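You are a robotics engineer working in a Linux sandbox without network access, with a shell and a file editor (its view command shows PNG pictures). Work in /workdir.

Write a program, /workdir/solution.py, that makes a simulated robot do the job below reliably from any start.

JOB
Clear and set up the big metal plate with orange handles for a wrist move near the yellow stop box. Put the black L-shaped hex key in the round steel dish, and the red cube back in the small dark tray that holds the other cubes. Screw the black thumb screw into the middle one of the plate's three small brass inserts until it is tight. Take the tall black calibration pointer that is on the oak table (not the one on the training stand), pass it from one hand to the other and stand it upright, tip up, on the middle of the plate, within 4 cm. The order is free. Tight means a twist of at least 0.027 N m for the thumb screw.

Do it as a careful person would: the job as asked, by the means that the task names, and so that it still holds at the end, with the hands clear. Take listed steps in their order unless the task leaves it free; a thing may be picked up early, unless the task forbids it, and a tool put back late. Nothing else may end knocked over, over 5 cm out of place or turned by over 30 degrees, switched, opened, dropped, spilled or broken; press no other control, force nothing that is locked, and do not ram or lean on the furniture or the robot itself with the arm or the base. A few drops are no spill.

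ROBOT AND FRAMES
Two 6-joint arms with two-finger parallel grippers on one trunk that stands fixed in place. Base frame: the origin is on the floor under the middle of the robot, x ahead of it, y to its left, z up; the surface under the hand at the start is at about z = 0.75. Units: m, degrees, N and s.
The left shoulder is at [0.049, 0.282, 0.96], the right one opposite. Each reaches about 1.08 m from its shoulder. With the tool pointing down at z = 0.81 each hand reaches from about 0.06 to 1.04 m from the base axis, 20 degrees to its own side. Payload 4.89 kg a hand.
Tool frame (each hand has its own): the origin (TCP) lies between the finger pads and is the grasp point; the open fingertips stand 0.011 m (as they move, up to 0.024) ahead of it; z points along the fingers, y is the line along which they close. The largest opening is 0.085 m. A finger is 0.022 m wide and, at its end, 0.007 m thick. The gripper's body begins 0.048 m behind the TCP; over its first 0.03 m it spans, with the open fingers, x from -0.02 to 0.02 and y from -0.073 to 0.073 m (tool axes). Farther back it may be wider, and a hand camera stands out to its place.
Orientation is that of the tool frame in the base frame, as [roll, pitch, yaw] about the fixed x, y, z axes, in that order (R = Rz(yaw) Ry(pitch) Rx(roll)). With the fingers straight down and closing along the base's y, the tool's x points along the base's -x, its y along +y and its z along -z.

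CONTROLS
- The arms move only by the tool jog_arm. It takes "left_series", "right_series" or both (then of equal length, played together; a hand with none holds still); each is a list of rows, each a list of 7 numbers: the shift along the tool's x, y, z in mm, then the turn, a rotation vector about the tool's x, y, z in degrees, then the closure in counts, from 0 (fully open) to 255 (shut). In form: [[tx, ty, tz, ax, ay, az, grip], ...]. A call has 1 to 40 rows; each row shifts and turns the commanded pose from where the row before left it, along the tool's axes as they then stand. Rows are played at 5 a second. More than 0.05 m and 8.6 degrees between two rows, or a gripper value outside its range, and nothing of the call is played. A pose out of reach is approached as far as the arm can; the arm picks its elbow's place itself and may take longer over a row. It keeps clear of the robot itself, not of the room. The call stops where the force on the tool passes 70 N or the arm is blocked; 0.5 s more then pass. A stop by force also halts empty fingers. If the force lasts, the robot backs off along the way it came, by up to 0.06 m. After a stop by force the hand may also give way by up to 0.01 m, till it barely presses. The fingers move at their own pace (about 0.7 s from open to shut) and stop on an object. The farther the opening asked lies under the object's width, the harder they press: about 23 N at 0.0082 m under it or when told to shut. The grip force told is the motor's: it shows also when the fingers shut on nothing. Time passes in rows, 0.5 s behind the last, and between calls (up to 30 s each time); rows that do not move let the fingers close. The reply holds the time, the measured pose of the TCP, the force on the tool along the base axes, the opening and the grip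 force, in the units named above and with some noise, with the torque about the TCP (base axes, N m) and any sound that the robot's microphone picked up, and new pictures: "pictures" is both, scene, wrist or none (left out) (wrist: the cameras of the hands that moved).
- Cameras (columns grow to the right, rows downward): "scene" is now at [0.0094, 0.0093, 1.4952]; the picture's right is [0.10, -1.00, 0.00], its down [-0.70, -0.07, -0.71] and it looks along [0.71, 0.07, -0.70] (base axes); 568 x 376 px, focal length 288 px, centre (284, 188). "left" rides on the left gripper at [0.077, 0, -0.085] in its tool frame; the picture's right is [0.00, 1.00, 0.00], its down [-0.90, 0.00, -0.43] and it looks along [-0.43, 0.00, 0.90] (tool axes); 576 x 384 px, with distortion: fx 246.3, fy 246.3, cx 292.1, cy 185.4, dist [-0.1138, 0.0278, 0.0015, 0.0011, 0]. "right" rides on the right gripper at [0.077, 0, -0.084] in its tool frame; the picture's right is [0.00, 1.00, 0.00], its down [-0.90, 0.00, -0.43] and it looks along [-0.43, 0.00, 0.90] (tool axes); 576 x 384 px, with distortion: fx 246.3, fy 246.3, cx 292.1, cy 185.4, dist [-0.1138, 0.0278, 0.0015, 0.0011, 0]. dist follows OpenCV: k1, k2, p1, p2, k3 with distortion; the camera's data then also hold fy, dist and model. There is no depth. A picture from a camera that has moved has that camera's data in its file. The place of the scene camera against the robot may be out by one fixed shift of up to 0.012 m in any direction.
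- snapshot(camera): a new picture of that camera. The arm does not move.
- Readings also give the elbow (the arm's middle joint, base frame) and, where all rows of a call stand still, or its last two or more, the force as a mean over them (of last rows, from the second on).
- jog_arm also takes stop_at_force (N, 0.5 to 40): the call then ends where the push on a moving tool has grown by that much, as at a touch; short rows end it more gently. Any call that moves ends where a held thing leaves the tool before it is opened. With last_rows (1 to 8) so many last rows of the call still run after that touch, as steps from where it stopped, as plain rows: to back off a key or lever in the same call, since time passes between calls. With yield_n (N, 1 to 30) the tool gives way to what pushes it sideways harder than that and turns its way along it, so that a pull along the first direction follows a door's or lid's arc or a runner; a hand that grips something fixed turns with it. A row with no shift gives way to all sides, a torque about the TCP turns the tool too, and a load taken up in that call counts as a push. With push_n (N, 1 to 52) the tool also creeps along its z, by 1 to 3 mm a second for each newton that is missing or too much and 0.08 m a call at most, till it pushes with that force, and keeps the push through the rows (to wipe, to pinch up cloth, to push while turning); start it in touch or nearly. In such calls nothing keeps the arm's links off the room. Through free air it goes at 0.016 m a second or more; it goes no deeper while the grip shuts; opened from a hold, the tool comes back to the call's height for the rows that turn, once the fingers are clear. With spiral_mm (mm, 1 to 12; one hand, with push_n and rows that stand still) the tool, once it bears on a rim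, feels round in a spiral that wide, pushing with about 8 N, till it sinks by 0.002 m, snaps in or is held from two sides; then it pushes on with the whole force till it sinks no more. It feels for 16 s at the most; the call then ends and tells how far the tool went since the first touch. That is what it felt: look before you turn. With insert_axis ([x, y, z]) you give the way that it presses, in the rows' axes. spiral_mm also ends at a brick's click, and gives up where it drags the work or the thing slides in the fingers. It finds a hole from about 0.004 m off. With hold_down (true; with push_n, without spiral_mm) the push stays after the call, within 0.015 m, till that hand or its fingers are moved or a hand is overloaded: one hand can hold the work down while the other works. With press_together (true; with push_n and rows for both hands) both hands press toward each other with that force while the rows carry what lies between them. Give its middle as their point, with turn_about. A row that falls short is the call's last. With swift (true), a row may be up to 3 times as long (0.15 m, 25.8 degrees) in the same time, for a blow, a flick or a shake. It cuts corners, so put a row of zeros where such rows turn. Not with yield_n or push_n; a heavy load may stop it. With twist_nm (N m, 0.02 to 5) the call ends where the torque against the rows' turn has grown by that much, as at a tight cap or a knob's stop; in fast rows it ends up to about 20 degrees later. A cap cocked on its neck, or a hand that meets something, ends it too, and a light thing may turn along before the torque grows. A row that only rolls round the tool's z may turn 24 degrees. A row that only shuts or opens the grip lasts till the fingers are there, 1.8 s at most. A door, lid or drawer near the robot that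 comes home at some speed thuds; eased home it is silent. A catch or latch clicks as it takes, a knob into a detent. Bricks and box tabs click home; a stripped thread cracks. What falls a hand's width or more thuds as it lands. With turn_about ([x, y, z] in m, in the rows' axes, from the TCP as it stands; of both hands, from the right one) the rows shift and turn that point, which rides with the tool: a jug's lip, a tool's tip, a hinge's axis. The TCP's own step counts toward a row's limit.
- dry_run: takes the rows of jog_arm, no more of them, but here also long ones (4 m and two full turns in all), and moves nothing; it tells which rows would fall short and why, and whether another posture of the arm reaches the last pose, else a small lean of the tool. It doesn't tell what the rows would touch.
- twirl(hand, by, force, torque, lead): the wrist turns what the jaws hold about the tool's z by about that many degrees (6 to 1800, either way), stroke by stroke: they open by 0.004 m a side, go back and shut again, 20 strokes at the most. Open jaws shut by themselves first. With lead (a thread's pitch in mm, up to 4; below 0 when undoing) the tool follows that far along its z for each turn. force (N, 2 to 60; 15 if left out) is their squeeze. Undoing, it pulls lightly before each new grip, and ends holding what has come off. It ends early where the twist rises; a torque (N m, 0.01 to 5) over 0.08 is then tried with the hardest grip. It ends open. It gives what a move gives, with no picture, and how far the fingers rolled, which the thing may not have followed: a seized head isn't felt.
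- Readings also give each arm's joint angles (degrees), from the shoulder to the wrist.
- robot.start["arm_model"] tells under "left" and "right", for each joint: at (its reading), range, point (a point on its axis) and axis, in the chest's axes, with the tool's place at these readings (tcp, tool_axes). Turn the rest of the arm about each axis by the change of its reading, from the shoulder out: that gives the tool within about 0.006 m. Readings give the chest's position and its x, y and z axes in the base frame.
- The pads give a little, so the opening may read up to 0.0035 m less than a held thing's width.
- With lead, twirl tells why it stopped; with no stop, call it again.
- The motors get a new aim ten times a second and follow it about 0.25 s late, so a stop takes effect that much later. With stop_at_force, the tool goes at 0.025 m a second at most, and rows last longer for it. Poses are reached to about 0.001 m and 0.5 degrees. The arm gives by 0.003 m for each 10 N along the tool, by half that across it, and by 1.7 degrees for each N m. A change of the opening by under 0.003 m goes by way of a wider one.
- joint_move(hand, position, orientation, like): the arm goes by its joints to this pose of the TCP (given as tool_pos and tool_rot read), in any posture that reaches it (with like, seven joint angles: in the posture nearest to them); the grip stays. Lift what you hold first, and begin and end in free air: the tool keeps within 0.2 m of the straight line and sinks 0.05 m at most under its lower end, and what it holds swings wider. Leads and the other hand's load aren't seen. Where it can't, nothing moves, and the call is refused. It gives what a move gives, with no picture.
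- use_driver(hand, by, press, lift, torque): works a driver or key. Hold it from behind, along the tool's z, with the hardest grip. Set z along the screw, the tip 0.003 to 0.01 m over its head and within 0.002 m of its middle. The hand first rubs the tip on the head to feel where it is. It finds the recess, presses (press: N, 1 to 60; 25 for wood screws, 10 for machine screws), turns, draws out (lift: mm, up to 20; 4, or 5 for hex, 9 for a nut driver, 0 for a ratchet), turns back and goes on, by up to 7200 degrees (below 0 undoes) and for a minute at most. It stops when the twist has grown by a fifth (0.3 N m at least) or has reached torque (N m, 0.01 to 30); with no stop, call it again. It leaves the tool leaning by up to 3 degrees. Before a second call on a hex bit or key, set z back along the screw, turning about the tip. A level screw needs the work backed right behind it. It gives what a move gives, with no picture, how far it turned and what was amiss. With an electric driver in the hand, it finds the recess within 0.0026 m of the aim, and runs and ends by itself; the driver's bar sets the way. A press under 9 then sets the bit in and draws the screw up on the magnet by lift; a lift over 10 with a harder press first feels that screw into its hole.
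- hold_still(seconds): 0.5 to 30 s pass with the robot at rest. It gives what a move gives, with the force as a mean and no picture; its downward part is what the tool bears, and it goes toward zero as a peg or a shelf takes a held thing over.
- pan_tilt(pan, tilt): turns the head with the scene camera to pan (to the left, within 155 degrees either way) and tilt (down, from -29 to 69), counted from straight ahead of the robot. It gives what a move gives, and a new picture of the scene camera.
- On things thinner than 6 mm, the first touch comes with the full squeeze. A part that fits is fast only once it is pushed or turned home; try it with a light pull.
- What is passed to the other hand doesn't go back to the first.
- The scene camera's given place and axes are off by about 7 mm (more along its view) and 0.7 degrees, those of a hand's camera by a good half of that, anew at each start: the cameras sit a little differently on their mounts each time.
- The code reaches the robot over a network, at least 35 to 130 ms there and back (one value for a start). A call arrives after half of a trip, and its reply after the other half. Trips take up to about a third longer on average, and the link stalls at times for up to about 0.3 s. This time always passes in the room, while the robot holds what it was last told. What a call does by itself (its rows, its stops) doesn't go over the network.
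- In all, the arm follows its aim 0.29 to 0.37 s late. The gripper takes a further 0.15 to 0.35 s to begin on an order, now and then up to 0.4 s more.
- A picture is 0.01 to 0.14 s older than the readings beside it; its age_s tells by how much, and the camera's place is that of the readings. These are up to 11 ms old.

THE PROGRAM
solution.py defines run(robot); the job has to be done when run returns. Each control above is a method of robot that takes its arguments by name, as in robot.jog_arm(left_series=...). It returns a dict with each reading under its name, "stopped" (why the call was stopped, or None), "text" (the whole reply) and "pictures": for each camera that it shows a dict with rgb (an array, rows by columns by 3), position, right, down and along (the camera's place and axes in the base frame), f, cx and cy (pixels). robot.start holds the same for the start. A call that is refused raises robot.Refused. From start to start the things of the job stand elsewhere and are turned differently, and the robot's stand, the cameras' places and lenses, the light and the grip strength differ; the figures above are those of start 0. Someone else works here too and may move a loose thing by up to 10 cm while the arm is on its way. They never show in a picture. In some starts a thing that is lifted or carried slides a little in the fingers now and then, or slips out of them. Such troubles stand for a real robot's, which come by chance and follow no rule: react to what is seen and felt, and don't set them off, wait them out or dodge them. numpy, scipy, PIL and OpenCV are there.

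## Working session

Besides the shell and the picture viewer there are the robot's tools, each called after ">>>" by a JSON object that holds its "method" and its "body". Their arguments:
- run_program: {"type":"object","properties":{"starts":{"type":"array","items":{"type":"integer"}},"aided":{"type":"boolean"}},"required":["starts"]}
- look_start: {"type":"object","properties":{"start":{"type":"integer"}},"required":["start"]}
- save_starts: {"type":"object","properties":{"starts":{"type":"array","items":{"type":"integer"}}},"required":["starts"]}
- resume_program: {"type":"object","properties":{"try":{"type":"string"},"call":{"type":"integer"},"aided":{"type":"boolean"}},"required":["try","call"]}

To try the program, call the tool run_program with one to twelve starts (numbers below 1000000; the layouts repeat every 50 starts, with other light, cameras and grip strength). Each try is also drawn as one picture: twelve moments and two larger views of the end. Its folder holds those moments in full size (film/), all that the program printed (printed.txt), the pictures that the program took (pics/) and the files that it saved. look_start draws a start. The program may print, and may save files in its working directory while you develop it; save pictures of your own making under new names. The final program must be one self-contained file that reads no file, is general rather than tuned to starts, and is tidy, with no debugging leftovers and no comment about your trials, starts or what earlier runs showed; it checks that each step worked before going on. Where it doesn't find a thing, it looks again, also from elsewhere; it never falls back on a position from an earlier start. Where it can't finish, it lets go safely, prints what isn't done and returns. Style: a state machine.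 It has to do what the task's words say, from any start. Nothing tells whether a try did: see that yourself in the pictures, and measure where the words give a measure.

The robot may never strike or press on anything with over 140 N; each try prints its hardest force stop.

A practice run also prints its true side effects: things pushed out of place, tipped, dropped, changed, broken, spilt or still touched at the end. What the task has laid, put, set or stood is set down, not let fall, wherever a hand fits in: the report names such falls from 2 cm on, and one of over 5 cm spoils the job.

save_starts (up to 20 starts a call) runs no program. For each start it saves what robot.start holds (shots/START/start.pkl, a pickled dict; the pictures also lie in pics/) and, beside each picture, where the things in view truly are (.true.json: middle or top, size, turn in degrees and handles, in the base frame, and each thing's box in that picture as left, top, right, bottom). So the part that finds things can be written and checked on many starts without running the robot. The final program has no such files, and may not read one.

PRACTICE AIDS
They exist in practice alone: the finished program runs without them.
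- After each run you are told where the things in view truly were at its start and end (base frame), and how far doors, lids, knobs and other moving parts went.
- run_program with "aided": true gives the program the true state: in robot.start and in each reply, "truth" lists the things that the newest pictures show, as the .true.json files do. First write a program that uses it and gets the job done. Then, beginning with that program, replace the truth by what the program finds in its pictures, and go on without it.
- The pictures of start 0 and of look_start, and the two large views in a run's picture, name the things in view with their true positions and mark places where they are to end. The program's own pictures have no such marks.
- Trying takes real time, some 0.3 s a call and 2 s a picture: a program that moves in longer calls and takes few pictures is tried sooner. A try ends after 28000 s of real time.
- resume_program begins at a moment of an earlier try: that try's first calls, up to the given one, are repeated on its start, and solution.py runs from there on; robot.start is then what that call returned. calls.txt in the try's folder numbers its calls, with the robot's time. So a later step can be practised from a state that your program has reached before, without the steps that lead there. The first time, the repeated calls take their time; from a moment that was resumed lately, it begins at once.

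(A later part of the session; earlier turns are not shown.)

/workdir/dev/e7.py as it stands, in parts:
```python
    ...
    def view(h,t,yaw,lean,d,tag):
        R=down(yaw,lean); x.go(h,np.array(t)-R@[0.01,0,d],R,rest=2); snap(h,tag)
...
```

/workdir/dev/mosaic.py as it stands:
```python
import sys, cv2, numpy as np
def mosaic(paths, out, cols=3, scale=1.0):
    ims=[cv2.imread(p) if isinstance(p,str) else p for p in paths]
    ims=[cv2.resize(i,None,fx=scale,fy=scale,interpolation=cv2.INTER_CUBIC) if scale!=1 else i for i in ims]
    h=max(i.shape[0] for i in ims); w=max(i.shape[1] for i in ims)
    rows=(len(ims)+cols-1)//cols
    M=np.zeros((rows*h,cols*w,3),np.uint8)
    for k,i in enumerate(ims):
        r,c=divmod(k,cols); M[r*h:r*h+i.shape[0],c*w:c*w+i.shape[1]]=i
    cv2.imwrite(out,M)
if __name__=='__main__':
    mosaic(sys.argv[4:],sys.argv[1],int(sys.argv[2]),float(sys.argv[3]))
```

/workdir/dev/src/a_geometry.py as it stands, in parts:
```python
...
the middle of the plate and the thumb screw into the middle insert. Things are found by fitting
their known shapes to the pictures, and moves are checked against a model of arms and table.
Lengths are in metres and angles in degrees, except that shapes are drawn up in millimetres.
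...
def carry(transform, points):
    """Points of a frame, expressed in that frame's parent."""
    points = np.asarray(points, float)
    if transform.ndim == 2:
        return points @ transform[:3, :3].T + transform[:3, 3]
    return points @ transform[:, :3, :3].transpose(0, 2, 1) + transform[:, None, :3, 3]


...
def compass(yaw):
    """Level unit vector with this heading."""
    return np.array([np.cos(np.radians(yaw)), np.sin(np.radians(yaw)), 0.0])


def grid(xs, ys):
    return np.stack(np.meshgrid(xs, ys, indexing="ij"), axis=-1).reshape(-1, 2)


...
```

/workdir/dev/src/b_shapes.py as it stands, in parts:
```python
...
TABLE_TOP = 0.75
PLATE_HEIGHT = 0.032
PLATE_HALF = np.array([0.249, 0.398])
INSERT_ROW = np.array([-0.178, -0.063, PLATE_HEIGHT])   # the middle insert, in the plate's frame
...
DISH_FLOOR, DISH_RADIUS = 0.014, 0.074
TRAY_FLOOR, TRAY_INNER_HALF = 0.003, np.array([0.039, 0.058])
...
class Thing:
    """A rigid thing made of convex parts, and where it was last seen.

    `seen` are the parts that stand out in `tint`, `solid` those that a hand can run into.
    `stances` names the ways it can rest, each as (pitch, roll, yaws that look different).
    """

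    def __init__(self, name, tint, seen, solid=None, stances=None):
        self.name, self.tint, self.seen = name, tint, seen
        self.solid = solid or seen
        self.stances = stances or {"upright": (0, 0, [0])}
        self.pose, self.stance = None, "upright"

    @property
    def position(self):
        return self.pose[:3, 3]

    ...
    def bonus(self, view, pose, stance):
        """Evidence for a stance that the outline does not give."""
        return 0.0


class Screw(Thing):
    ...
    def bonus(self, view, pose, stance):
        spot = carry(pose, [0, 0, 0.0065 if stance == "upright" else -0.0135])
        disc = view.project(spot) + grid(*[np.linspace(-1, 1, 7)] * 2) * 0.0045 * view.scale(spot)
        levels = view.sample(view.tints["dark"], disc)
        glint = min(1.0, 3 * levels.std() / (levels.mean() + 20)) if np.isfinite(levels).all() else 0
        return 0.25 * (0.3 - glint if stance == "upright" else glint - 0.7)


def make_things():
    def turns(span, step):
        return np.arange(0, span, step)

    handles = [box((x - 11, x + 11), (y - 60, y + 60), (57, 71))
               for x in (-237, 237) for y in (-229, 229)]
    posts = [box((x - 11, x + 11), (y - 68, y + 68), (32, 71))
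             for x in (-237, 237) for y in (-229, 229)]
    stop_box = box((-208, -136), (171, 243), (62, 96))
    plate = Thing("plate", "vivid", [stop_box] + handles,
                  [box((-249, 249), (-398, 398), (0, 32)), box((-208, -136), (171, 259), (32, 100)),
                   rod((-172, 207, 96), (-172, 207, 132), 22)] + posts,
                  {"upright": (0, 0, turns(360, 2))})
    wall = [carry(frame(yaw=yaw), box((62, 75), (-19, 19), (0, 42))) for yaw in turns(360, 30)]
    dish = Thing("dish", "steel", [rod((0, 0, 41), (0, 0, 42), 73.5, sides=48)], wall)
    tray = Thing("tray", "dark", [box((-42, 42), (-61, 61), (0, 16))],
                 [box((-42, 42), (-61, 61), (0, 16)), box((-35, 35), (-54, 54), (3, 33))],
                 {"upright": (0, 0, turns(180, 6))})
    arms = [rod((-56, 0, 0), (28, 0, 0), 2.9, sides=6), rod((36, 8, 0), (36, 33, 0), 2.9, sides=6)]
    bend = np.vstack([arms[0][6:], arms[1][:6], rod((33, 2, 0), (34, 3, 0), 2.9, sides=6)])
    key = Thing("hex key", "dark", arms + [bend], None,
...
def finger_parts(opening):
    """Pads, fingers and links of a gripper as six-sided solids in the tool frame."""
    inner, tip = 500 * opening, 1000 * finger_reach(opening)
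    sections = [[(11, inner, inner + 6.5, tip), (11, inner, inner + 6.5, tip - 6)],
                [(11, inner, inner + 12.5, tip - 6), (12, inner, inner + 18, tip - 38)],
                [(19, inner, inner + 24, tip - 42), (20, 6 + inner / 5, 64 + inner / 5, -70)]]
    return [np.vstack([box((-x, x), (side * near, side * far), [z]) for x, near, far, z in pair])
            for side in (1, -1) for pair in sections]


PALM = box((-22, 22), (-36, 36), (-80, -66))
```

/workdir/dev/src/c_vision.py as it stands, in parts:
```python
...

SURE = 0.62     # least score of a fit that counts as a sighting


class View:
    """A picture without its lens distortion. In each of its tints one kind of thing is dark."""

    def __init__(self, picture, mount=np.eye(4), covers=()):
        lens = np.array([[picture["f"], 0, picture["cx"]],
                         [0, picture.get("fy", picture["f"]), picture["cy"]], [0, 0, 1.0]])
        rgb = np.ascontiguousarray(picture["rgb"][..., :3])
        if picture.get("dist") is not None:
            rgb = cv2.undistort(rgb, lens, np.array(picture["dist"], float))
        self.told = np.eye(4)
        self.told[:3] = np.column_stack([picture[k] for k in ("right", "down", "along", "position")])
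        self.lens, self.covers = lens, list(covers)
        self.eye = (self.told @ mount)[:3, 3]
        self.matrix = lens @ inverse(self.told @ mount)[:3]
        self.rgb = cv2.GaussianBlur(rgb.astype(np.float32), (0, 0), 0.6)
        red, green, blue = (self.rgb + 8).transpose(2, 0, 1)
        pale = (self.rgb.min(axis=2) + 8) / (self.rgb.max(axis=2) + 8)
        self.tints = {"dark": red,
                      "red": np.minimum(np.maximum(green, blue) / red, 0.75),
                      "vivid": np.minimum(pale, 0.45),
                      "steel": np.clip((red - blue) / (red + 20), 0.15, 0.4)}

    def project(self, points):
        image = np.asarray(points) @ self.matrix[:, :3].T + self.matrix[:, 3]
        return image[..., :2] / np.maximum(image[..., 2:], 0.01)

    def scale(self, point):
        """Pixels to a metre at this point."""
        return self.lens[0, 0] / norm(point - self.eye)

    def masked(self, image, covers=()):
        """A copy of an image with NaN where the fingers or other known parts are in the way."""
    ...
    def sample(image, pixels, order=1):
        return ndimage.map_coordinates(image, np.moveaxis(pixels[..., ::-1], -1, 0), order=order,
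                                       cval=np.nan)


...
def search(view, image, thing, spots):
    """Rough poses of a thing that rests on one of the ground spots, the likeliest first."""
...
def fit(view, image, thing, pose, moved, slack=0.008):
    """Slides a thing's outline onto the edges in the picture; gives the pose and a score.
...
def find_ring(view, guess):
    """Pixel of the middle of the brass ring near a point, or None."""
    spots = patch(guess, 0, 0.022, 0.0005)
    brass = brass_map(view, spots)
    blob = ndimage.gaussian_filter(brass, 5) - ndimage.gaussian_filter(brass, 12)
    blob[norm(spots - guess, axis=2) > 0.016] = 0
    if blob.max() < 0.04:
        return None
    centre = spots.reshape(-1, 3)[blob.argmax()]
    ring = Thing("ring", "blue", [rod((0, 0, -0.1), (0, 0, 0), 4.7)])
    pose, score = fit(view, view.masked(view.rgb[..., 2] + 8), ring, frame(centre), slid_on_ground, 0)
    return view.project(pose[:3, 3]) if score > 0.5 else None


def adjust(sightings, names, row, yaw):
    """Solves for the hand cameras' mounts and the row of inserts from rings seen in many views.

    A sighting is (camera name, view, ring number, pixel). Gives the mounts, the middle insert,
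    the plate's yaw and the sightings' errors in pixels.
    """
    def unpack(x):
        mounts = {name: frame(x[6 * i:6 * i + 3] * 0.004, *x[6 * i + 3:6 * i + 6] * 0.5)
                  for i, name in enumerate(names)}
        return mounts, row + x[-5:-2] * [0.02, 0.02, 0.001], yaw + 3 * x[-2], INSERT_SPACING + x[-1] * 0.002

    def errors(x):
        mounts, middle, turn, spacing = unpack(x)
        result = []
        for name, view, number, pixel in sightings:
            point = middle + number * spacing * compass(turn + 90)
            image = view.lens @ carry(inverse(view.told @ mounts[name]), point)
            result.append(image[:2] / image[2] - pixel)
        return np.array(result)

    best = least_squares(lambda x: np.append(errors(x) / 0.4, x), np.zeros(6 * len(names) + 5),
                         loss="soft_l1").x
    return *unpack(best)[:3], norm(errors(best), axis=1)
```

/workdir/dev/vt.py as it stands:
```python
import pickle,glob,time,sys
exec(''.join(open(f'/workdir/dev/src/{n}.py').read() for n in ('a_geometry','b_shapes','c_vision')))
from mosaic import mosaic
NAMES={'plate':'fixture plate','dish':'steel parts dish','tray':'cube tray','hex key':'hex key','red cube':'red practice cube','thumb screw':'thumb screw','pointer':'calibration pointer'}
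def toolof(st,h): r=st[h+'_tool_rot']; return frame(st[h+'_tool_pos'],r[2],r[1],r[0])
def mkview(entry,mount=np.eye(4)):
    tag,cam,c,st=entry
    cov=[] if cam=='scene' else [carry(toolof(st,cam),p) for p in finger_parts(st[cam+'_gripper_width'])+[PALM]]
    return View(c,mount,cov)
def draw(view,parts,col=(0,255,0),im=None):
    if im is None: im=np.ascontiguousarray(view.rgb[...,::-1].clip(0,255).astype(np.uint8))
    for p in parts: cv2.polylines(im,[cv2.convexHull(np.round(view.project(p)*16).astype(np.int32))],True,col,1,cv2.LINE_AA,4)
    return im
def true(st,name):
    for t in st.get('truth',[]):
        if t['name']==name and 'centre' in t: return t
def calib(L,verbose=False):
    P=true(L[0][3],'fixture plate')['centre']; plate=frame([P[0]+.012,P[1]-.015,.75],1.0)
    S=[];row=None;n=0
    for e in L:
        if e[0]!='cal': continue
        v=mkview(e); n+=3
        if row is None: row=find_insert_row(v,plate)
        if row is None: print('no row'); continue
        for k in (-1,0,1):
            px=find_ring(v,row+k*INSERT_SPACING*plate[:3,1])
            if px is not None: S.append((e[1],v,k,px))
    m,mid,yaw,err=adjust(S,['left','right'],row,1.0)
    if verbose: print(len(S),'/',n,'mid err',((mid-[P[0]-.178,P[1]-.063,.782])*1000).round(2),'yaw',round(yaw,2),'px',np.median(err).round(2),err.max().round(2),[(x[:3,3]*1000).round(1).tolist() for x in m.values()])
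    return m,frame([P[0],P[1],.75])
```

View /workdir/dev/m.png

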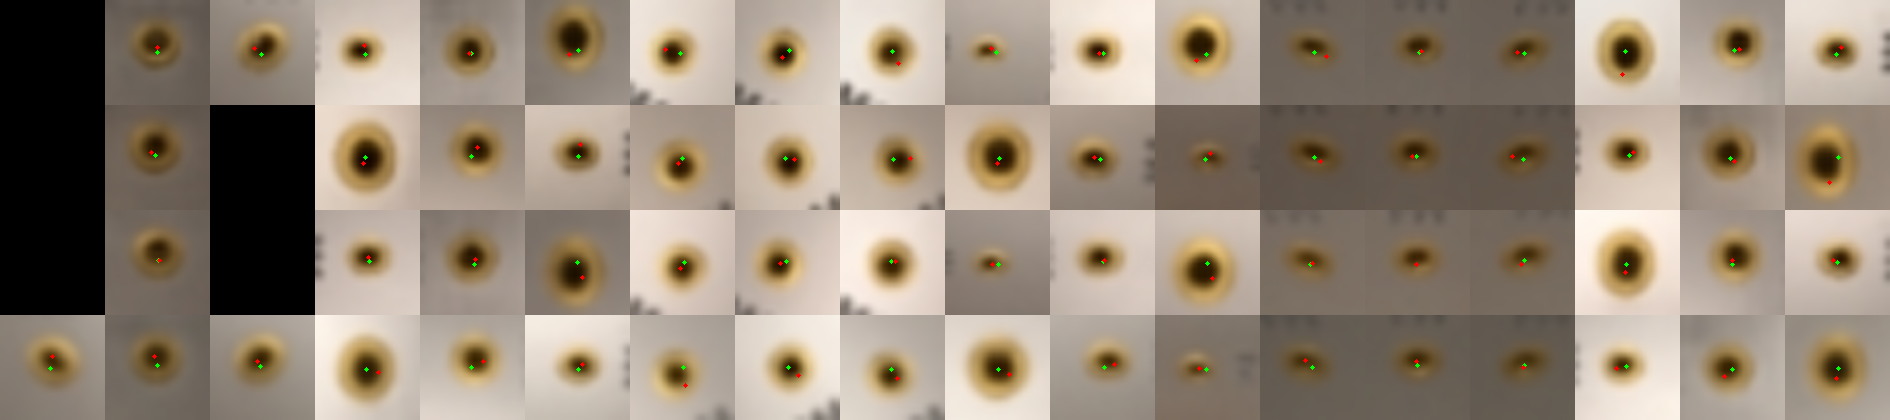

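```bash
cd /workdir/dev; python3 - <<'E'
import re
s=open('src/c_vision.py').read()
old=s[s.index("    centre = spots.reshape(-1, 3)[blob.argmax()]"):s.index("def adjust(")]
new='''    centre = spots.reshape(-1, 3)[blob.argmax()]
    light = view.sample(view.masked(view.tints["dark"]), view.project(spots))
    for radius in (0.0045, 0.004, 0.004):
        inside = norm(spots - centre, axis=2) < radius
        bore = (np.percentile(light[inside], 60) - light[inside]).clip(0)
        if not bore.max() > 0.15 * light[inside].max():
            return None
        centre = bore @ spots[inside] / bore.sum()
    return view.project(centre)


'''
s=s.replace(old,new).replace('Pixel of the middle of the brass ring near','Pixel of the dark bore of the brass ring near')
open('src/c_vision.py','w').write(s)
E
python3 - <<'E'
from vt import *
for s in (0,5,10,11,12,13,14,15):
    L=pickle.load(open(f'../runs/009_start{s}/log.pkl','rb')); t=time.time()
    m,plate=calib(L,True)
    for h in ('left','right'):
        for mode in (0,1):
            S=[]; row=carry(plate,INSERT_ROW); M=None
            for e in L:
                if e[0]!='cal' or e[1]!=h: continue
                v=mkview(e); px=[find_ring(v,row+k*INSERT_SPACING*plate[:3,1]) for k in (-1,0,1)]
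                if M is None: M=inverse(toolof(e[3],h))@v.told
                if mode: v.told=toolof(e[3],h)@M
                S+=[(h,v,k-1,p) for k,p in enumerate(px) if p is not None]
            mm,mid,yaw,err=adjust(S,[h],row,0)
            print('    ',h,mode,((mid-row)*1000).round(2),round(yaw,2),np.median(err).round(2),err.max().round(2),(mm[h][:3,3]*1000).round(1),end=' | ')
        print()
E
```

```text
36 / 36 mid err [-0.09 -0.4  -0.56] yaw -0.32 px 0.77 1.64 [[2.8, -1.7, -0.6], [-2.2, 4.1, 0.3]]
     left 0 [ 0.3   0.2  -0.21] -0.2 0.2 0.51 [ 3.1 -0.4  2.3] |      left 1 [-0.26 -0.16  0.11] -0.18 0.22 0.66 [ 2.1 -0.3  2. ] | 
     right 0 [-0.43 -1.13 -0.44] -0.33 0.18 0.48 [-1.9  4.1  1.8] |      right 1 [-0.25 -0.08  0.02] -0.1 0.22 0.43 [-0.7  4.5  1.5] | 
36 / 36 mid err [-0.32  0.45 -0.32] yaw -0.39 px 0.69 1.44 [[1.5, 3.3, -15.2], [2.5, 4.7, -0.5]]
     left 0 [-0.15 -0.42 -0.11] -0.52 0.21 0.61 [ 1.7  1.5 -3.5] |      left 1 [-0.2   0.   -0.34] -0.58 0.22 0.51 [ 2.3  1.4 -2. ] | 
     right 0 [-0.57  1.08 -0.37] -0.38 0.22 0.42 [2.6 3.3 2.7] |      right 1 [-0.16 -0.04 -0.11] -0.31 0.21 0.44 [1.4 3.8 1.8] | 
36 / 36 mid err [ 0.17  0.27 -0.57] yaw 0.67 px 0.83 2.12 [[0.8, 3.3, -8.2], [1.1, -0.5, -11.8]]
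     left 0 [-0.9  -0.17 -0.17] 0.38 0.16 0.39 [-0.7  0.5  0.1] |      left 1 [-0.11 -0.26 -0.36] 0.11 0.23 0.48 [0.  1.2 0. ] | 
     right 0 [ 0.98  0.6  -0.37] 0.34 0.29 0.63 [ 1.3 -1.2 -0.8] |      right 1 [-0.19 -0.24  0.02] 0.29 0.29 0.47 [ 0.3 -2.2 -2.3] | 
36 / 36 mid err [-0.29 -0.71 -0.71] yaw -0.16 px 0.75 2.08 [[-0.9, 2.9, -1.6], [1.6, 3.9, 2.3]]
     left 0 [ 0.59  0.04 -0.11] -0.4 0.22 0.47 [0.7 5.5 1.1] |      left 1 [-0.18 -0.18 -0.08] -0.27 0.26 0.5 [-0.8  4.6  0.9] | 
     right 0 [-0.77 -1.38 -0.69] -0.01 0.22 0.35 [2.  3.5 2.1] |      right 1 [-0.28 -0.11  0.  ] -0.02 0.22 0.43 [3.3 4.3 2.5] | 
35 / 36 mid err [ 0.15 -0.07  0.06] yaw -0.09 px 0.44 1.55 [[3.7, 0.7, -1.6], [4.0, -0.5, -0.7]]
     left 0 [-0.51  0.01  0.26] -0.28 0.26 0.81 [ 2.8 -0.2 -0.5] |      left 1 [-0.07 -0.12  0.18] -0.19 0.27 0.77 [2.1 0.3 0.1] | 
     right 0 [ 0.63 -0.2  -0.01] -0.21 0.15 0.44 [ 3.5  0.4 -1.2] |      right 1 [-0.24 -0.23 -0.66] -0.2 0.2 0.53 [ 3.2 -1.2  0.2] | 
36 / 36 mid err [-0.47  0.06 -0.34] yaw 0.17 px 0.67 1.39 [[-6.2, -0.5, 4.6], [-2.0, 3.1, -6.4]]
     left 0 [-0.27 -0.63 -0.14] 0.08 0.37 0.56 [-6.2 -0.4  5. ] |      left 1 [-0.06 -0.1   0.09] 0.09 0.23 0.6 [-5.1 -0.1  4.6] | 
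     right 0 [-0.69  0.73 -0.48] 0.14 0.15 0.28 [-1.7  1.1 -0.1] |      right 1 [-0.17 -0.08  0.17] 0.1 0.18 0.51 [-3.2  1.7 -0.2] | 
36 / 36 mid err [-0.5  -0.73 -0.43] yaw -0.22 px 0.87 1.97 [[-0.6, 4.8, -4.5], [-1.2, 0.7, 0.4]]
     left 0 [ 0.52 -0.63 -0.21] -0.2 0.24 0.58 [ 0.3  5.5 -1.9] |      left 1 [-0.26 -0.1  -0.21] -0.19 0.3 0.64 [ 0.4  4.5 -2.1] | 
     right 0 [-1.44 -0.64 -0.76] -0.08 0.21 0.42 [-0.3 -0.9  0.7] |      right 1 [-0.14 -0.08 -0.41] -0.06 0.22 0.57 [-0.4  0.6  0.3] | 
35 / 36 mid err [-0.22  0.46 -0.53] yaw 0.05 px 0.91 2.27 [[-0.4, 3.2, -2.5], [0.4, -0.9, -6.8]]
     left 0 [-0.14 -0.42 -0.22] 0.05 0.23 0.51 [-0.1  2.5  1. ] |      left 1 [-0.24 -0.17 -0.08] 0.02 0.24 0.48 [0.9 2.9 1. ] | 
     right 0 [-0.29  1.59 -0.64] -0.06 0.29 0.67 [-0.  -1.8 -1.4] |      right 1 [-0.29 -0.14 -0.5 ] -0.19 0.2 0.84 [-0.8 -2.  -1.6] | 
```

```bash
cd /workdir/dev; python3 - <<'E'
s=open('src/c_vision.py').read()
old=s[s.index("class View:"):s.index("        self.rgb = cv2.GaussianBlur")]
new='''def camera_pose(picture):
    pose = np.eye(4)
    pose[:3] = np.column_stack([picture[key] for key in ("right", "down", "along", "position")])
    return pose


class View:
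    """A picture without its lens distortion. In each of its tints one kind of thing is dark."""

    def __init__(self, picture, pose, covers=()):
        self.lens = np.array([[picture["f"], 0, picture["cx"]],
                              [0, picture.get("fy", picture["f"]), picture["cy"]], [0, 0, 1.0]])
        rgb = np.ascontiguousarray(picture["rgb"][..., :3])
        if picture.get("dist") is not None:
            rgb = cv2.undistort(rgb, self.lens, np.array(picture["dist"], float))
        self.pose, self.covers = pose, list(covers)
        self.matrix = self.lens @ inverse(pose)[:3]
'''
s=s.replace(old,new).replace("norm(point - self.eye)","norm(point - self.pose[:3, 3])").replace("view.told @ mounts[name]","view.pose @ mounts[name]")
s=s.replace("Gives the mounts, the middle insert,\n    the plate's yaw and","Gives each camera's correction, the middle\n    insert, the plate's yaw and")
open('src/c_vision.py','w').write(s)
s=open('src/b_shapes.py').read()
s=s.replace("PALM = box((-22, 22), (-36, 36), (-80, -66))","PALM = box((-22, 22), (-36, 36), (-80, -58))")
s=s.replace("[(19, inner, inner + 24, tip - 42), (20, 6 + inner / 5, 64 + inner / 5, -70)]]","[(16, inner, inner + 22, tip - 42), (20, 6 + inner / 5, 58 + inner / 3, -66)]]")
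open('src/b_shapes.py','w').write(s)
E
cat > src/d_scene.py <<'E'
# --------------------------------------------------------------------------------------- scene

WORK_AREA = np.array([[-0.72, -0.66], [0.249, 0.44]])   # the plate and the table before it
BESIDE_WORK_AREA = [box((-260, 500), (-1400, -430), (0, 240)),
                    box((-800, -260), (-1400, -690), (0, 200))]
TRUNK = [box((-400, 165), (-600, 600), (0, 815)), box((-400, 100), (-130, 130), (0, 1700))]


class Scene:
    """What is known of the table and the things on it."""

    def __init__(self):
        self.things = make_things()
        self.plate, self.dish, self.tray, self.key, self.cube, self.screw, self.pointer = self.things

    @property
    def table(self):
        return TABLE_TOP if self.plate.pose is None else self.plate.position[2]

    @property
    def insert(self):
        return carry(self.plate.pose, INSERT_ROW)

    @staticmethod
    def within(thing, spots, half):
        """Which spots lie in a rectangle, or a circle, about a thing's middle."""
        spots = np.atleast_2d(spots)[:, :2]
        if thing.pose is None:
            return np.zeros(len(spots), bool)
        local = (spots - thing.position[:2]) @ thing.pose[:2, :2]
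        return (np.abs(local) < half).all(axis=1) if np.ndim(half) else norm(local, axis=1) < half

    def ground(self, spots):
        """The points of table, plate, dish or tray that lie under these spots."""
        heights = np.select([self.within(self.plate, spots, PLATE_HALF),
                             self.within(self.dish, spots, DISH_RADIUS),
                             self.within(self.tray, spots, TRAY_INNER_HALF)],
                            [PLATE_HEIGHT, DISH_FLOOR, TRAY_FLOOR], 0.0)
        return np.column_stack([np.atleast_2d(spots)[:, :2], self.table + heights])

    def in_work_area(self, spots):
        local = (spots[:, :2] - self.plate.position[:2]) @ self.plate.pose[:2, :2]
        beside = (local[:, 0] > -PLATE_HALF[0]) & (local[:, 1] < -PLATE_HALF[1])
        return ((local > WORK_AREA[0]) & (local < WORK_AREA[1])).all(axis=1) & ~beside

    def places(self, thing, near, radius):
        """Ground spots on which to look for a thing."""
        step = 0.006 if thing in (self.plate, self.dish, self.tray) else 0.003
        offsets = np.arange(-radius, radius, step)
        spots = near[:2] + grid(offsets, offsets)
        if thing is not self.plate:
            spots = spots[self.in_work_area(spots)]
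        if thing in (self.dish, self.tray):
            spots = spots[~self.within(self.plate, spots, PLATE_HALF + 0.03)]
        if thing in (self.plate, self.dish, self.tray):
            return np.column_stack([spots, np.full(len(spots), self.table)])
        return self.ground(spots)

    def image(self, view, thing):
        """A view in the thing's tint, without the other things that could be taken for it."""
        others = {self.plate: [], self.cube: [],
                  self.dish: [self.tray, self.pointer, self.screw, self.cube]}.get(
            thing, [self.tray, self.pointer, self.screw, self.key, self.cube])
        covers = [part for other in others if other is not thing for part in other.parts()]
        if thing is not self.plate:
            covers += self.plate.parts()[0 if thing is self.dish else 1:]
        return view.masked(view.tints[thing.tint], covers)

    def spot(self, view, thing, near, radius):
        """Looks for a thing around a point of a view and notes its pose if it is there."""
        image, spots = self.image(view, thing), self.places(thing, near, radius)
        best = (SURE, None, None)
        for stance, guess in search(view, image, thing, spots) if len(spots) else []:
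            pose, score = fit(view, image, thing, guess, slid_on_ground)
            score += thing.bonus(view, pose, stance)
            if score > best[0]:
                best = (score, stance, pose)
        self.score = best[0]
        if best[1]:
            _, thing.stance, thing.pose = best
        return bool(best[1])

    def track(self, view, thing):
        """Whether a thing is still about where it was; sharpens its pose if so."""
        pose, score = fit(view, self.image(view, thing), thing, thing.pose, slid_on_ground, 0.004)
        self.score = score
        if score > SURE - 0.1:
            thing.pose = pose
        return score > SURE - 0.1

    def posts(self, without=()):
        """Everything in the way as upright boxes: middle, cosine, sine, half sizes and top."""
        parts = TRUNK + [carry(self.plate.pose, part) for part in BESIDE_WORK_AREA]
        parts += [part for thing in self.things if thing not in without for part in thing.parts()]
        posts = []
        for part in parts:
            middle, size, angle = cv2.minAreaRect(1000 * part[:, :2].astype(np.float32))
            posts.append([*np.divide(middle, 1000), *compass(angle)[:2], *np.divide(size, 2000),
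                          part[:, 2].max()])
        return np.array(posts)


E
python3 - <<'E'
s=open('/workdir/dev/vt.py').read()
s=s.replace("'c_vision')","'c_vision','d_scene')")
s=s.replace("""def mkview(entry,mount=np.eye(4)):
    tag,cam,c,st=entry
    cov=[] if cam=='scene' else [carry(toolof(st,cam),p) for p in finger_parts(st[cam+'_gripper_width'])+[PALM]]
    return View(c,mount,cov)""","""def mkview(entry,mount=None):
    tag,cam,c,st=entry
    if cam=='scene': return View(c,camera_pose(c))
    cov=[carry(toolof(st,cam),p) for p in finger_parts(st[cam+'_gripper_width'])+[PALM]]
    return View(c,camera_pose(c) if mount is None else toolof(st,cam)@mount,cov)""")
s=s.replace("S=[];row=None;n=0","S=[];row=None;n=0;M={}").replace("v=mkview(e); n+=3","M.setdefault(e[1],inverse(toolof(e[3],e[1]))@camera_pose(e[2])); v=mkview(e,M[e[1]]); n+=3")
s=s.replace("return m,frame","return {h:M[h]@m[h] for h in m},frame")
s+='''
def centre(t):
    pts=np.vstack(t.solid) if t.name not in('plate','dish') else np.array([[0,0,0.]])
    return carry(t.pose,(pts.min(0)+pts.max(0))/2)
'''
open('/workdir/dev/vt.py','w').write(s)
E
cat > t_head.py <<'E'
from vt import *
import json
items=[]
for f in sorted(glob.glob('../runs/00[569]*/log.pkl')):
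    e=pickle.load(open(f,'rb'))[0]; items.append((f[8:-8],e[2],e[3]))
if len(sys.argv)>1:
  items=[]
  for s in range(20):
    d=pickle.load(open(f'../shots/{s}/start.pkl','rb')); items.append((s,d['pictures']['scene'],{'truth':json.load(open(f'../shots/{s}/pics/000_scene.true.json'))['things']}))
ims=[]
for name,c,st in items:
    v=View(c,camera_pose(c)); S=Scene(); out=[]; t0=time.time(); im=draw(v,[])
    for th in (S.plate,S.tray,S.pointer,S.dish,S.cube,S.screw,S.key):
        ok=S.spot(v,th,np.array([0.75,0]),0.7); tr=true(st,NAMES[th.name])
        if ok: draw(v,[carry(th.pose,p) for p in th.seen],im=im)
        out.append(f"{th.name[-5:]} "+(f"{S.score:.2f} {'' if th.stance=='upright' else th.stance[0]}"+(str(((centre(th)-tr['centre'])[:2]*1000).round().astype(int).tolist()).replace(' ','') if tr else '?') if ok else 'NONE'))
        if th is S.plate and not ok: break
    print(name,' | '.join(out),round(time.time()-t0,1)); ims.append(im)
mosaic(ims[:12],'m.png',3)
E
python3 t_head.py
```

```text
005_start0 plate 0.64 [12,10] | tray 0.86 [8,9] | inter 0.99 [8,3] | dish 0.92 ? |  cube 0.88 [12,9] | screw 1.06 l? | x key 0.76 [12,6] 5.5
006_start1 plate 0.65 [5,2] | tray 0.85 [7,4] | inter 0.97 [7,5] | dish 0.88 ? |  cube 0.76 [8,4] | screw 1.04 l? | x key NONE 4.1
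006_start2 plate NONE 0.8
006_start3 plate NONE 0.9
006_start4 plate NONE 1.0
006_start6 plate NONE 0.9
006_start7 plate 0.62 [10,-16] | tray 0.86 ? | inter 0.98 [7,-13] | dish 0.87 [5,-16] |  cube 0.85 [11,-16] | screw 1.06 l? | x key 0.81 [11,-19] 4.9
006_start8 plate NONE 0.9
009_start0 plate 0.66 [12,10] | tray 0.84 ? | inter 0.98 [8,3] | dish 0.89 ? |  cube 0.68 [13,11] | screw 1.06 l? | x key 0.71 [11,7] 4.1
009_start10 plate 0.63 [33,14] | tray 0.85 ? | inter 0.99 [26,15] | dish 0.92 [22,12] |  cube 0.91 [34,15] | screw 1.07 h? | x key 0.79 [30,11] 3.1
009_start11 plate NONE 0.9
009_start12 plate NONE 0.9
009_start13 plate 0.63 [7,-4] | tray 0.85 ? | inter 0.96 [10,-1] | dish 0.92 [8,-2] |  cube 0.72 [10,-2] | screw 1.06 h? | x key 0.70 [9,-3] 3.4
009_start14 plate 0.70 [-6,-5] | tray 0.89 ? | inter 0.97 [-10,0] | dish 0.91 ? |  cube 0.77 [-1,-4] | screw 0.85 ? | x key NONE 3.4
009_start15 plate NONE 1.1
009_start5 plate NONE 0.9
```

```bash
cd /workdir/dev; python3 - <<'E'
from vt import *
ims=[]
for f in ('006_start2','009_start11','009_start5','009_start14'):
    e=pickle.load(open(f'../runs/{f}/log.pkl','rb'))[0]; v=mkview(e); P=true(e[3],'fixture plate')['centre']
    u=v.project(np.array(P)).astype(int)
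    a=v.rgb[...,::-1].clip(0,255).astype(np.uint8); b=cv2.cvtColor((v.tints['vivid']/0.45*255).astype(np.uint8),cv2.COLOR_GRAY2BGR)
    for i in (a,b): ims.append(cv2.resize(i[u[1]-60:u[1]+60,u[0]-130:u[0]+130],None,fx=3,fy=3,interpolation=cv2.INTER_CUBIC))
mosaic(ims,'m.png',2)
E
```

```text
(no output)
```

View /workdir/dev/m.png

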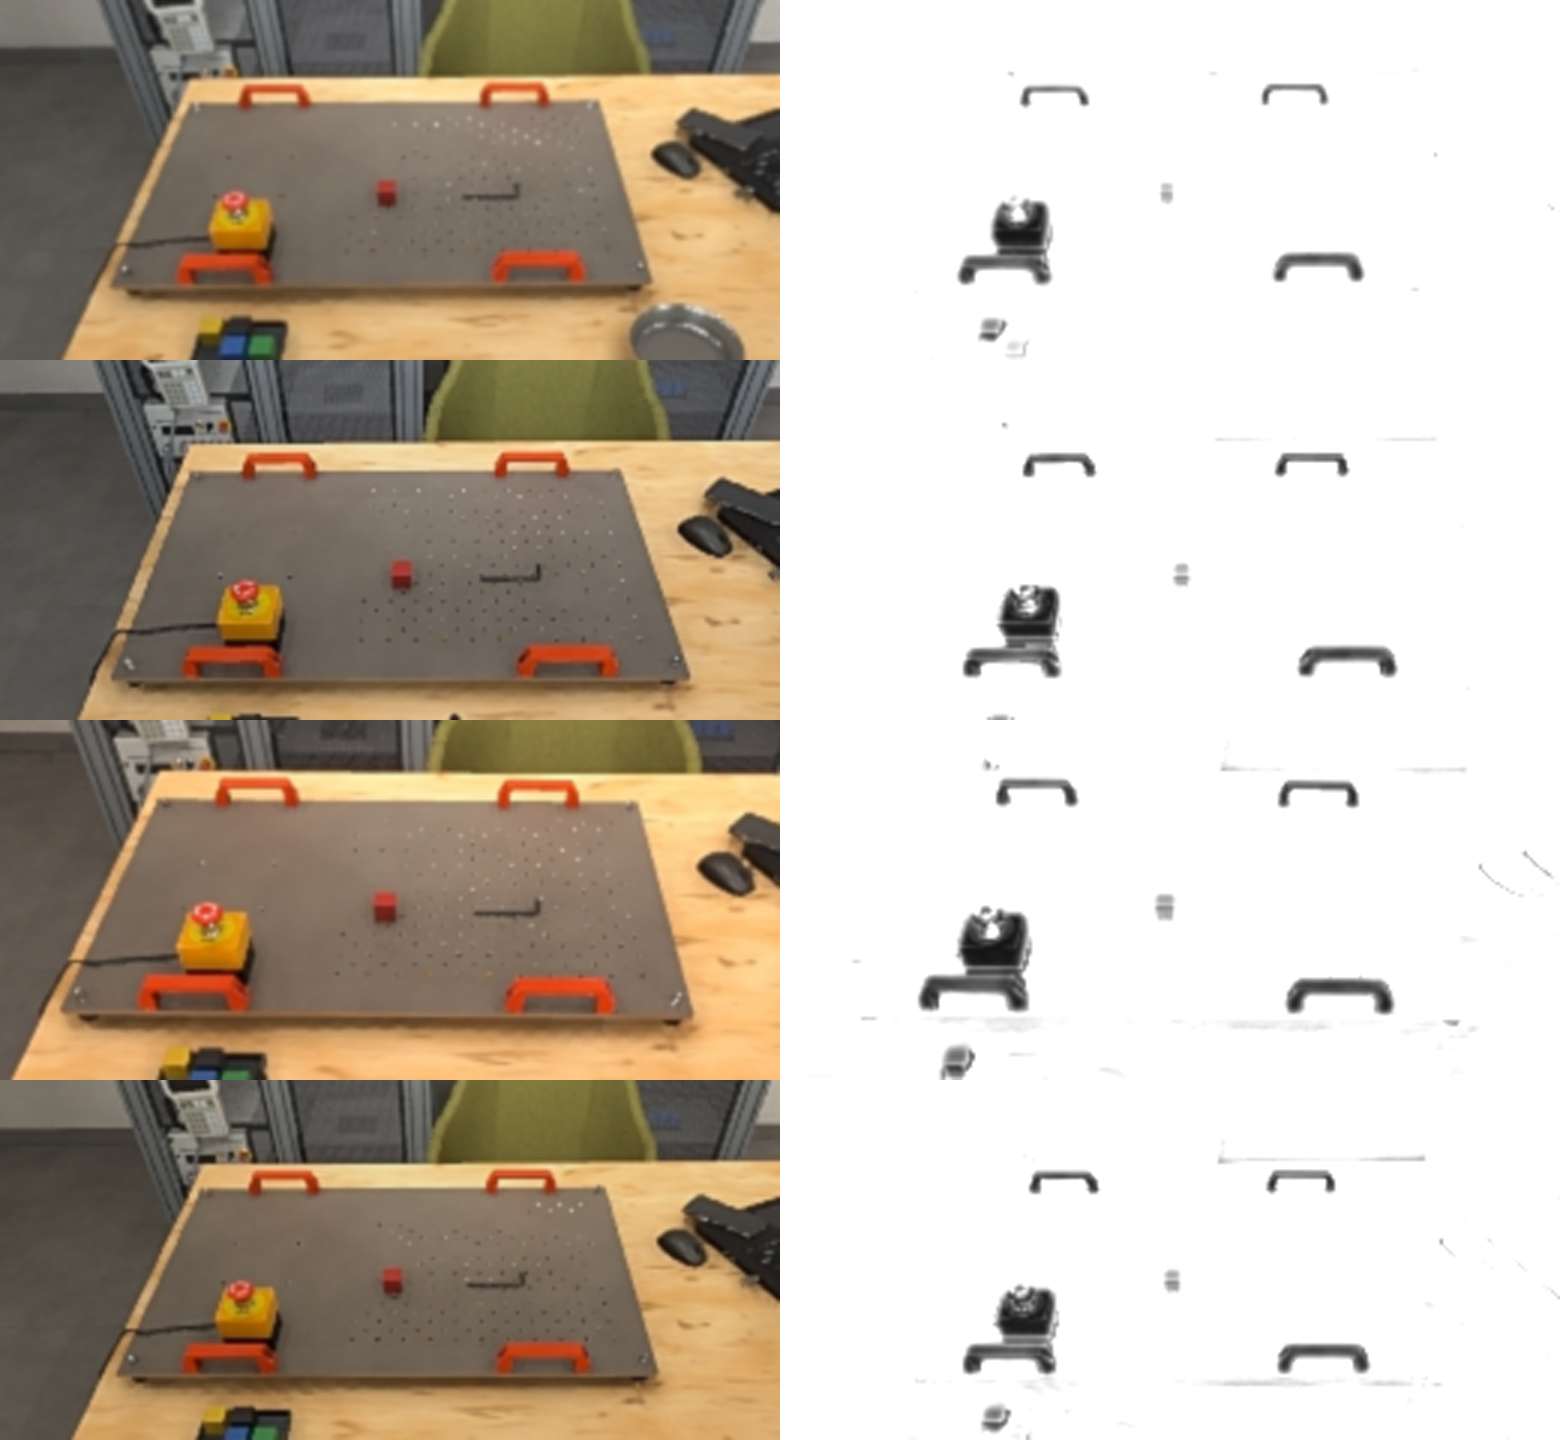

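```bash
cd /workdir/dev; python3 - <<'E'
s=open('src/b_shapes.py').read()
s=s.replace('''    handles = [box((x - 11, x + 11), (y - 60, y + 60), (57, 71))
               for x in (-237, 237) for y in (-229, 229)]
    posts = [box((x - 11, x + 11), (y - 68, y + 68), (32, 71))
             for x in (-237, 237) for y in (-229, 229)]
''','''    corners = list(itertools.product((-237, 237), (-229, 229)))
    handles = [box((x - 11, x + 11), np.add(y, ys), zs) for x, y in corners
               for ys, zs in [((-58, 58), (57, 71)), ((-67, -48), (32, 62)), ((48, 67), (32, 62))]]
    posts = [box((x - 11, x + 11), (y - 68, y + 68), (32, 71)) for x, y in corners]
''')
s=s.replace('''{"upright": (0, 0, turns(360, 2))})''','''{"upright": (0, 0, turns(360, 2))}, sure=0.4)''')
s=s.replace('''solid=None, stances=None):
        self.name, self.tint, self.seen = name, tint, seen
''','''solid=None, stances=None, sure=0.62):
        self.name, self.tint, self.seen, self.sure = name, tint, seen, sure
''')
s=s.replace('''each as (pitch, roll, yaws that look different).
''','''each as (pitch, roll, yaws that look different).
    `sure` is the least score of a fit that counts as a sighting.
''')
s=s.replace('''        disc = view.project(spot)''','''        if view.scale(spot) < 700:
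            return 0.0 if stance == self.stance else -0.15
        disc = view.project(spot)''')
open('src/b_shapes.py','w').write(s)
s=open('src/c_vision.py').read()
s=s.replace('''SURE = 0.62     # least score of a fit that counts as a sighting


''','')
open('src/c_vision.py','w').write(s)
s=open('src/d_scene.py').read()
s=s.replace('SURE','thing.sure')
open('src/d_scene.py','w').write(s)
s=open('t_head.py').read()
s=s.replace("items.append((f[8:-8],e[2],e[3]))","items.append((f[8:-8],e[2],{'truth':json.load(open(f'../shots/{f[17:-8]}/pics/000_scene.true.json'))['things']}))")
open('t_head.py','w').write(s)
E
python3 t_head.py; python3 t_head.py 1
```

```text
005_start0 plate 0.60 [12,10] | tray 0.86 [8,9] | inter 0.99 [8,3] | dish 0.92 [7,6] |  cube 0.88 [12,9] | screw 0.98 [6,6] | x key 0.76 [12,6] 4.3
006_start1 plate 0.69 [7,4] | tray 0.85 [7,4] | inter 0.97 [7,5] | dish 0.88 [4,7] |  cube 0.76 [8,4] | screw 0.96 [5,4] | x key NONE 3.7
006_start2 plate 0.50 [9,8] | tray 0.87 [0,9] | inter 0.92 [0,1] | dish 0.86 [7,-6] |  cube 0.66 [15,7] | screw 0.98 [-2,4] | x key NONE 3.3
006_start3 plate 0.43 [7,22] | tray 0.83 [-1,23] | inter 0.95 [-5,15] | dish 0.87 [-4,12] |  cube 0.67 [9,19] | screw 0.99 [-4,18] | x key 0.81 [5,15] 3.2
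006_start4 plate 0.64 [9,24] | tray 0.89 [4,20] | inter 0.98 [10,17] | dish 0.84 [11,16] |  cube 0.75 [9,24] | screw 0.97 [5,17] | x key NONE 3.6
006_start6 plate 0.56 [17,3] | tray 0.87 [18,8] | inter 0.92 [12,8] | dish 0.92 [4,7] |  cube 0.63 [21,-1] | screw 0.97 [10,7] | x key NONE 3.8
006_start7 plate 0.61 [11,-17] | tray 0.86 [9,-14] | inter 0.98 [7,-13] | dish 0.88 [5,-16] |  cube 0.85 [11,-16] | screw 0.99 [7,-14] | x key 0.81 [11,-19] 3.7
006_start8 plate 0.53 [17,12] | tray 0.85 [14,10] | inter 0.96 [15,6] | dish 0.87 [12,5] |  cube NONE | screw 0.96 [12,7] | x key 0.66 [19,8] 4.4
009_start0 plate 0.61 [12,9] | tray 0.84 [8,9] | inter 0.98 [8,3] | dish 0.90 [7,6] |  cube 0.67 [13,10] | screw 0.99 [7,6] | x key 0.71 [11,7] 3.6
009_start10 plate 0.61 [33,15] | tray 0.85 [29,17] | inter 0.99 [26,15] | dish 0.92 [22,12] |  cube 0.91 [34,15] | screw 0.99 [25,15] | x key 0.79 [30,11] 2.7
009_start11 plate 0.52 [-28,-16] | tray 0.84 [-23,-19] | inter 0.98 [-21,-13] | dish 0.94 ? |  cube 0.68 [-28,-16] | screw 0.98 [-21,-15] | x key 0.75 [-30,-12] 3.1
009_start12 plate 0.42 [28,27] | tray 0.82 [17,23] | inter 0.99 [15,14] | dish 0.87 [18,6] |  cube 0.88 [30,22] | screw 0.99 [15,17] | x key 0.83 [30,16] 3.3
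009_start13 plate 0.67 [9,-3] | tray 0.85 [9,-2] | inter 0.92 [10,0] | dish 0.91 [8,-2] |  cube 0.72 [10,-2] | screw 0.98 [9,-1] | x key 0.70 [9,-3] 4.2
009_start14 plate 0.67 [-5,-5] | tray 0.89 [-8,0] | inter 0.97 [-10,0] | dish 0.88 [-13,-5] |  cube 0.77 [-1,-4] | screw 0.88 [707,397] | x key NONE 4.8
009_start15 plate 0.58 [-4,7] | tray 0.88 [-5,7] | inter 0.97 [-4,5] | dish 0.80 [-5,5] |  cube NONE | screw 0.97 [-5,7] | x key 0.64 [-6,8] 4.1
009_start5 plate 0.54 [28,10] | tray 0.79 [23,14] | inter NONE | dish 0.86 [12,9] |  cube 0.85 [31,10] | screw 0.98 [18,12] | x key NONE 4.5
0 plate 0.61 [11,9] | tray 0.85 [7,9] | inter 0.98 [7,3] | dish 0.92 [6,5] |  cube 0.85 [12,9] | screw 0.98 [6,6] | x key 0.75 [11,7] 4.3
1 plate 0.68 [6,2] | tray 0.86 [7,2] | inter 0.97 [6,4] | dish 0.86 [3,3] |  cube 0.66 [5,1] | screw 0.96 [5,3] | x key NONE 3.5
2 plate NONE 1.0
3 plate NONE 1.0
4 plate 0.43 [8,24] | tray 0.88 [4,19] | inter 0.97 [9,17] | dish 0.86 [10,15] |  cube 0.65 [9,22] | screw 0.97 [5,17] | x key 0.78 f[233,492] 3.2
5 plate 0.52 [28,11] | tray 0.79 [22,15] | inter NONE | dish 0.90 [12,10] |  cube 0.78 [29,12] | screw 0.99 [17,13] | x key 0.71 [26,6] 3.8
6 plate 0.48 [17,1] | tray 0.85 [17,6] | inter 0.94 [12,6] | dish 0.89 [4,6] |  cube NONE | screw 0.81 h[22,6] | x key NONE 3.2
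7 plate NONE 1.0
8 plate 0.49 [16,13] | tray 0.85 [13,11] | inter 0.96 [14,8] | dish 0.86 [12,7] |  cube 0.66 [19,12] | screw 0.97 [12,9] | x key 0.66 [17,10] 3.2
9 plate 0.44 [-7,0] | tray 0.84 [-9,-4] | inter 0.93 [-4,-8] | dish 0.92 [-4,-5] |  cube NONE | screw 0.96 [-8,-5] | x key 0.69 [-7,0] 3.4
10 plate 0.63 [31,14] | tray 0.87 [28,17] | inter 0.98 [24,15] | dish 0.92 [21,13] |  cube 0.83 [31,15] | screw 0.80 [549,-355] | x key 0.76 [28,11] 3.3
11 plate 0.47 [-30,-15] | tray 0.87 [-25,-18] | inter 0.98 [-23,-13] | dish 0.95 ? |  cube 0.67 [-32,-15] | screw 0.97 [-23,-14] | x key 0.77 [-33,-11] 4.1
12 plate NONE 1.3
13 plate 0.64 [9,-3] | tray 0.85 [9,-3] | inter 0.97 [9,-1] | dish 0.90 [8,-2] |  cube 0.85 [9,-2] | screw 0.97 [8,-1] | x key 0.70 [7,-3] 3.7
14 plate 0.63 [-4,-5] | tray 0.88 [-7,0] | inter 0.96 [-9,0] | dish 0.92 [-12,-6] |  cube 0.81 [-4,-4] | screw 0.74 [707,396] | x key NONE 3.5
15 plate NONE 1.3
16 plate 0.46 [2,14] | tray 0.87 [1,15] | inter 0.96 [-2,11] | dish 0.92 [-4,11] |  cube NONE | screw 0.99 [-2,12] | x key 0.90 [-1,12] 3.3
17 plate 0.59 [15,-3] | tray 0.83 [9,-3] | inter 0.99 [8,-4] | dish 0.86 ? |  cube 0.74 [19,-3] | screw 0.99 ? | x key 0.75 [17,-9] 3.0
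18 plate 0.62 [-1,-6] | tray 0.87 [-4,-3] | inter 0.98 [-8,-5] | dish 0.91 [-8,-9] |  cube 0.74 [2,-6] | screw 0.96 [-7,-4] | x key NONE 3.5
19 plate NONE 1.3
```

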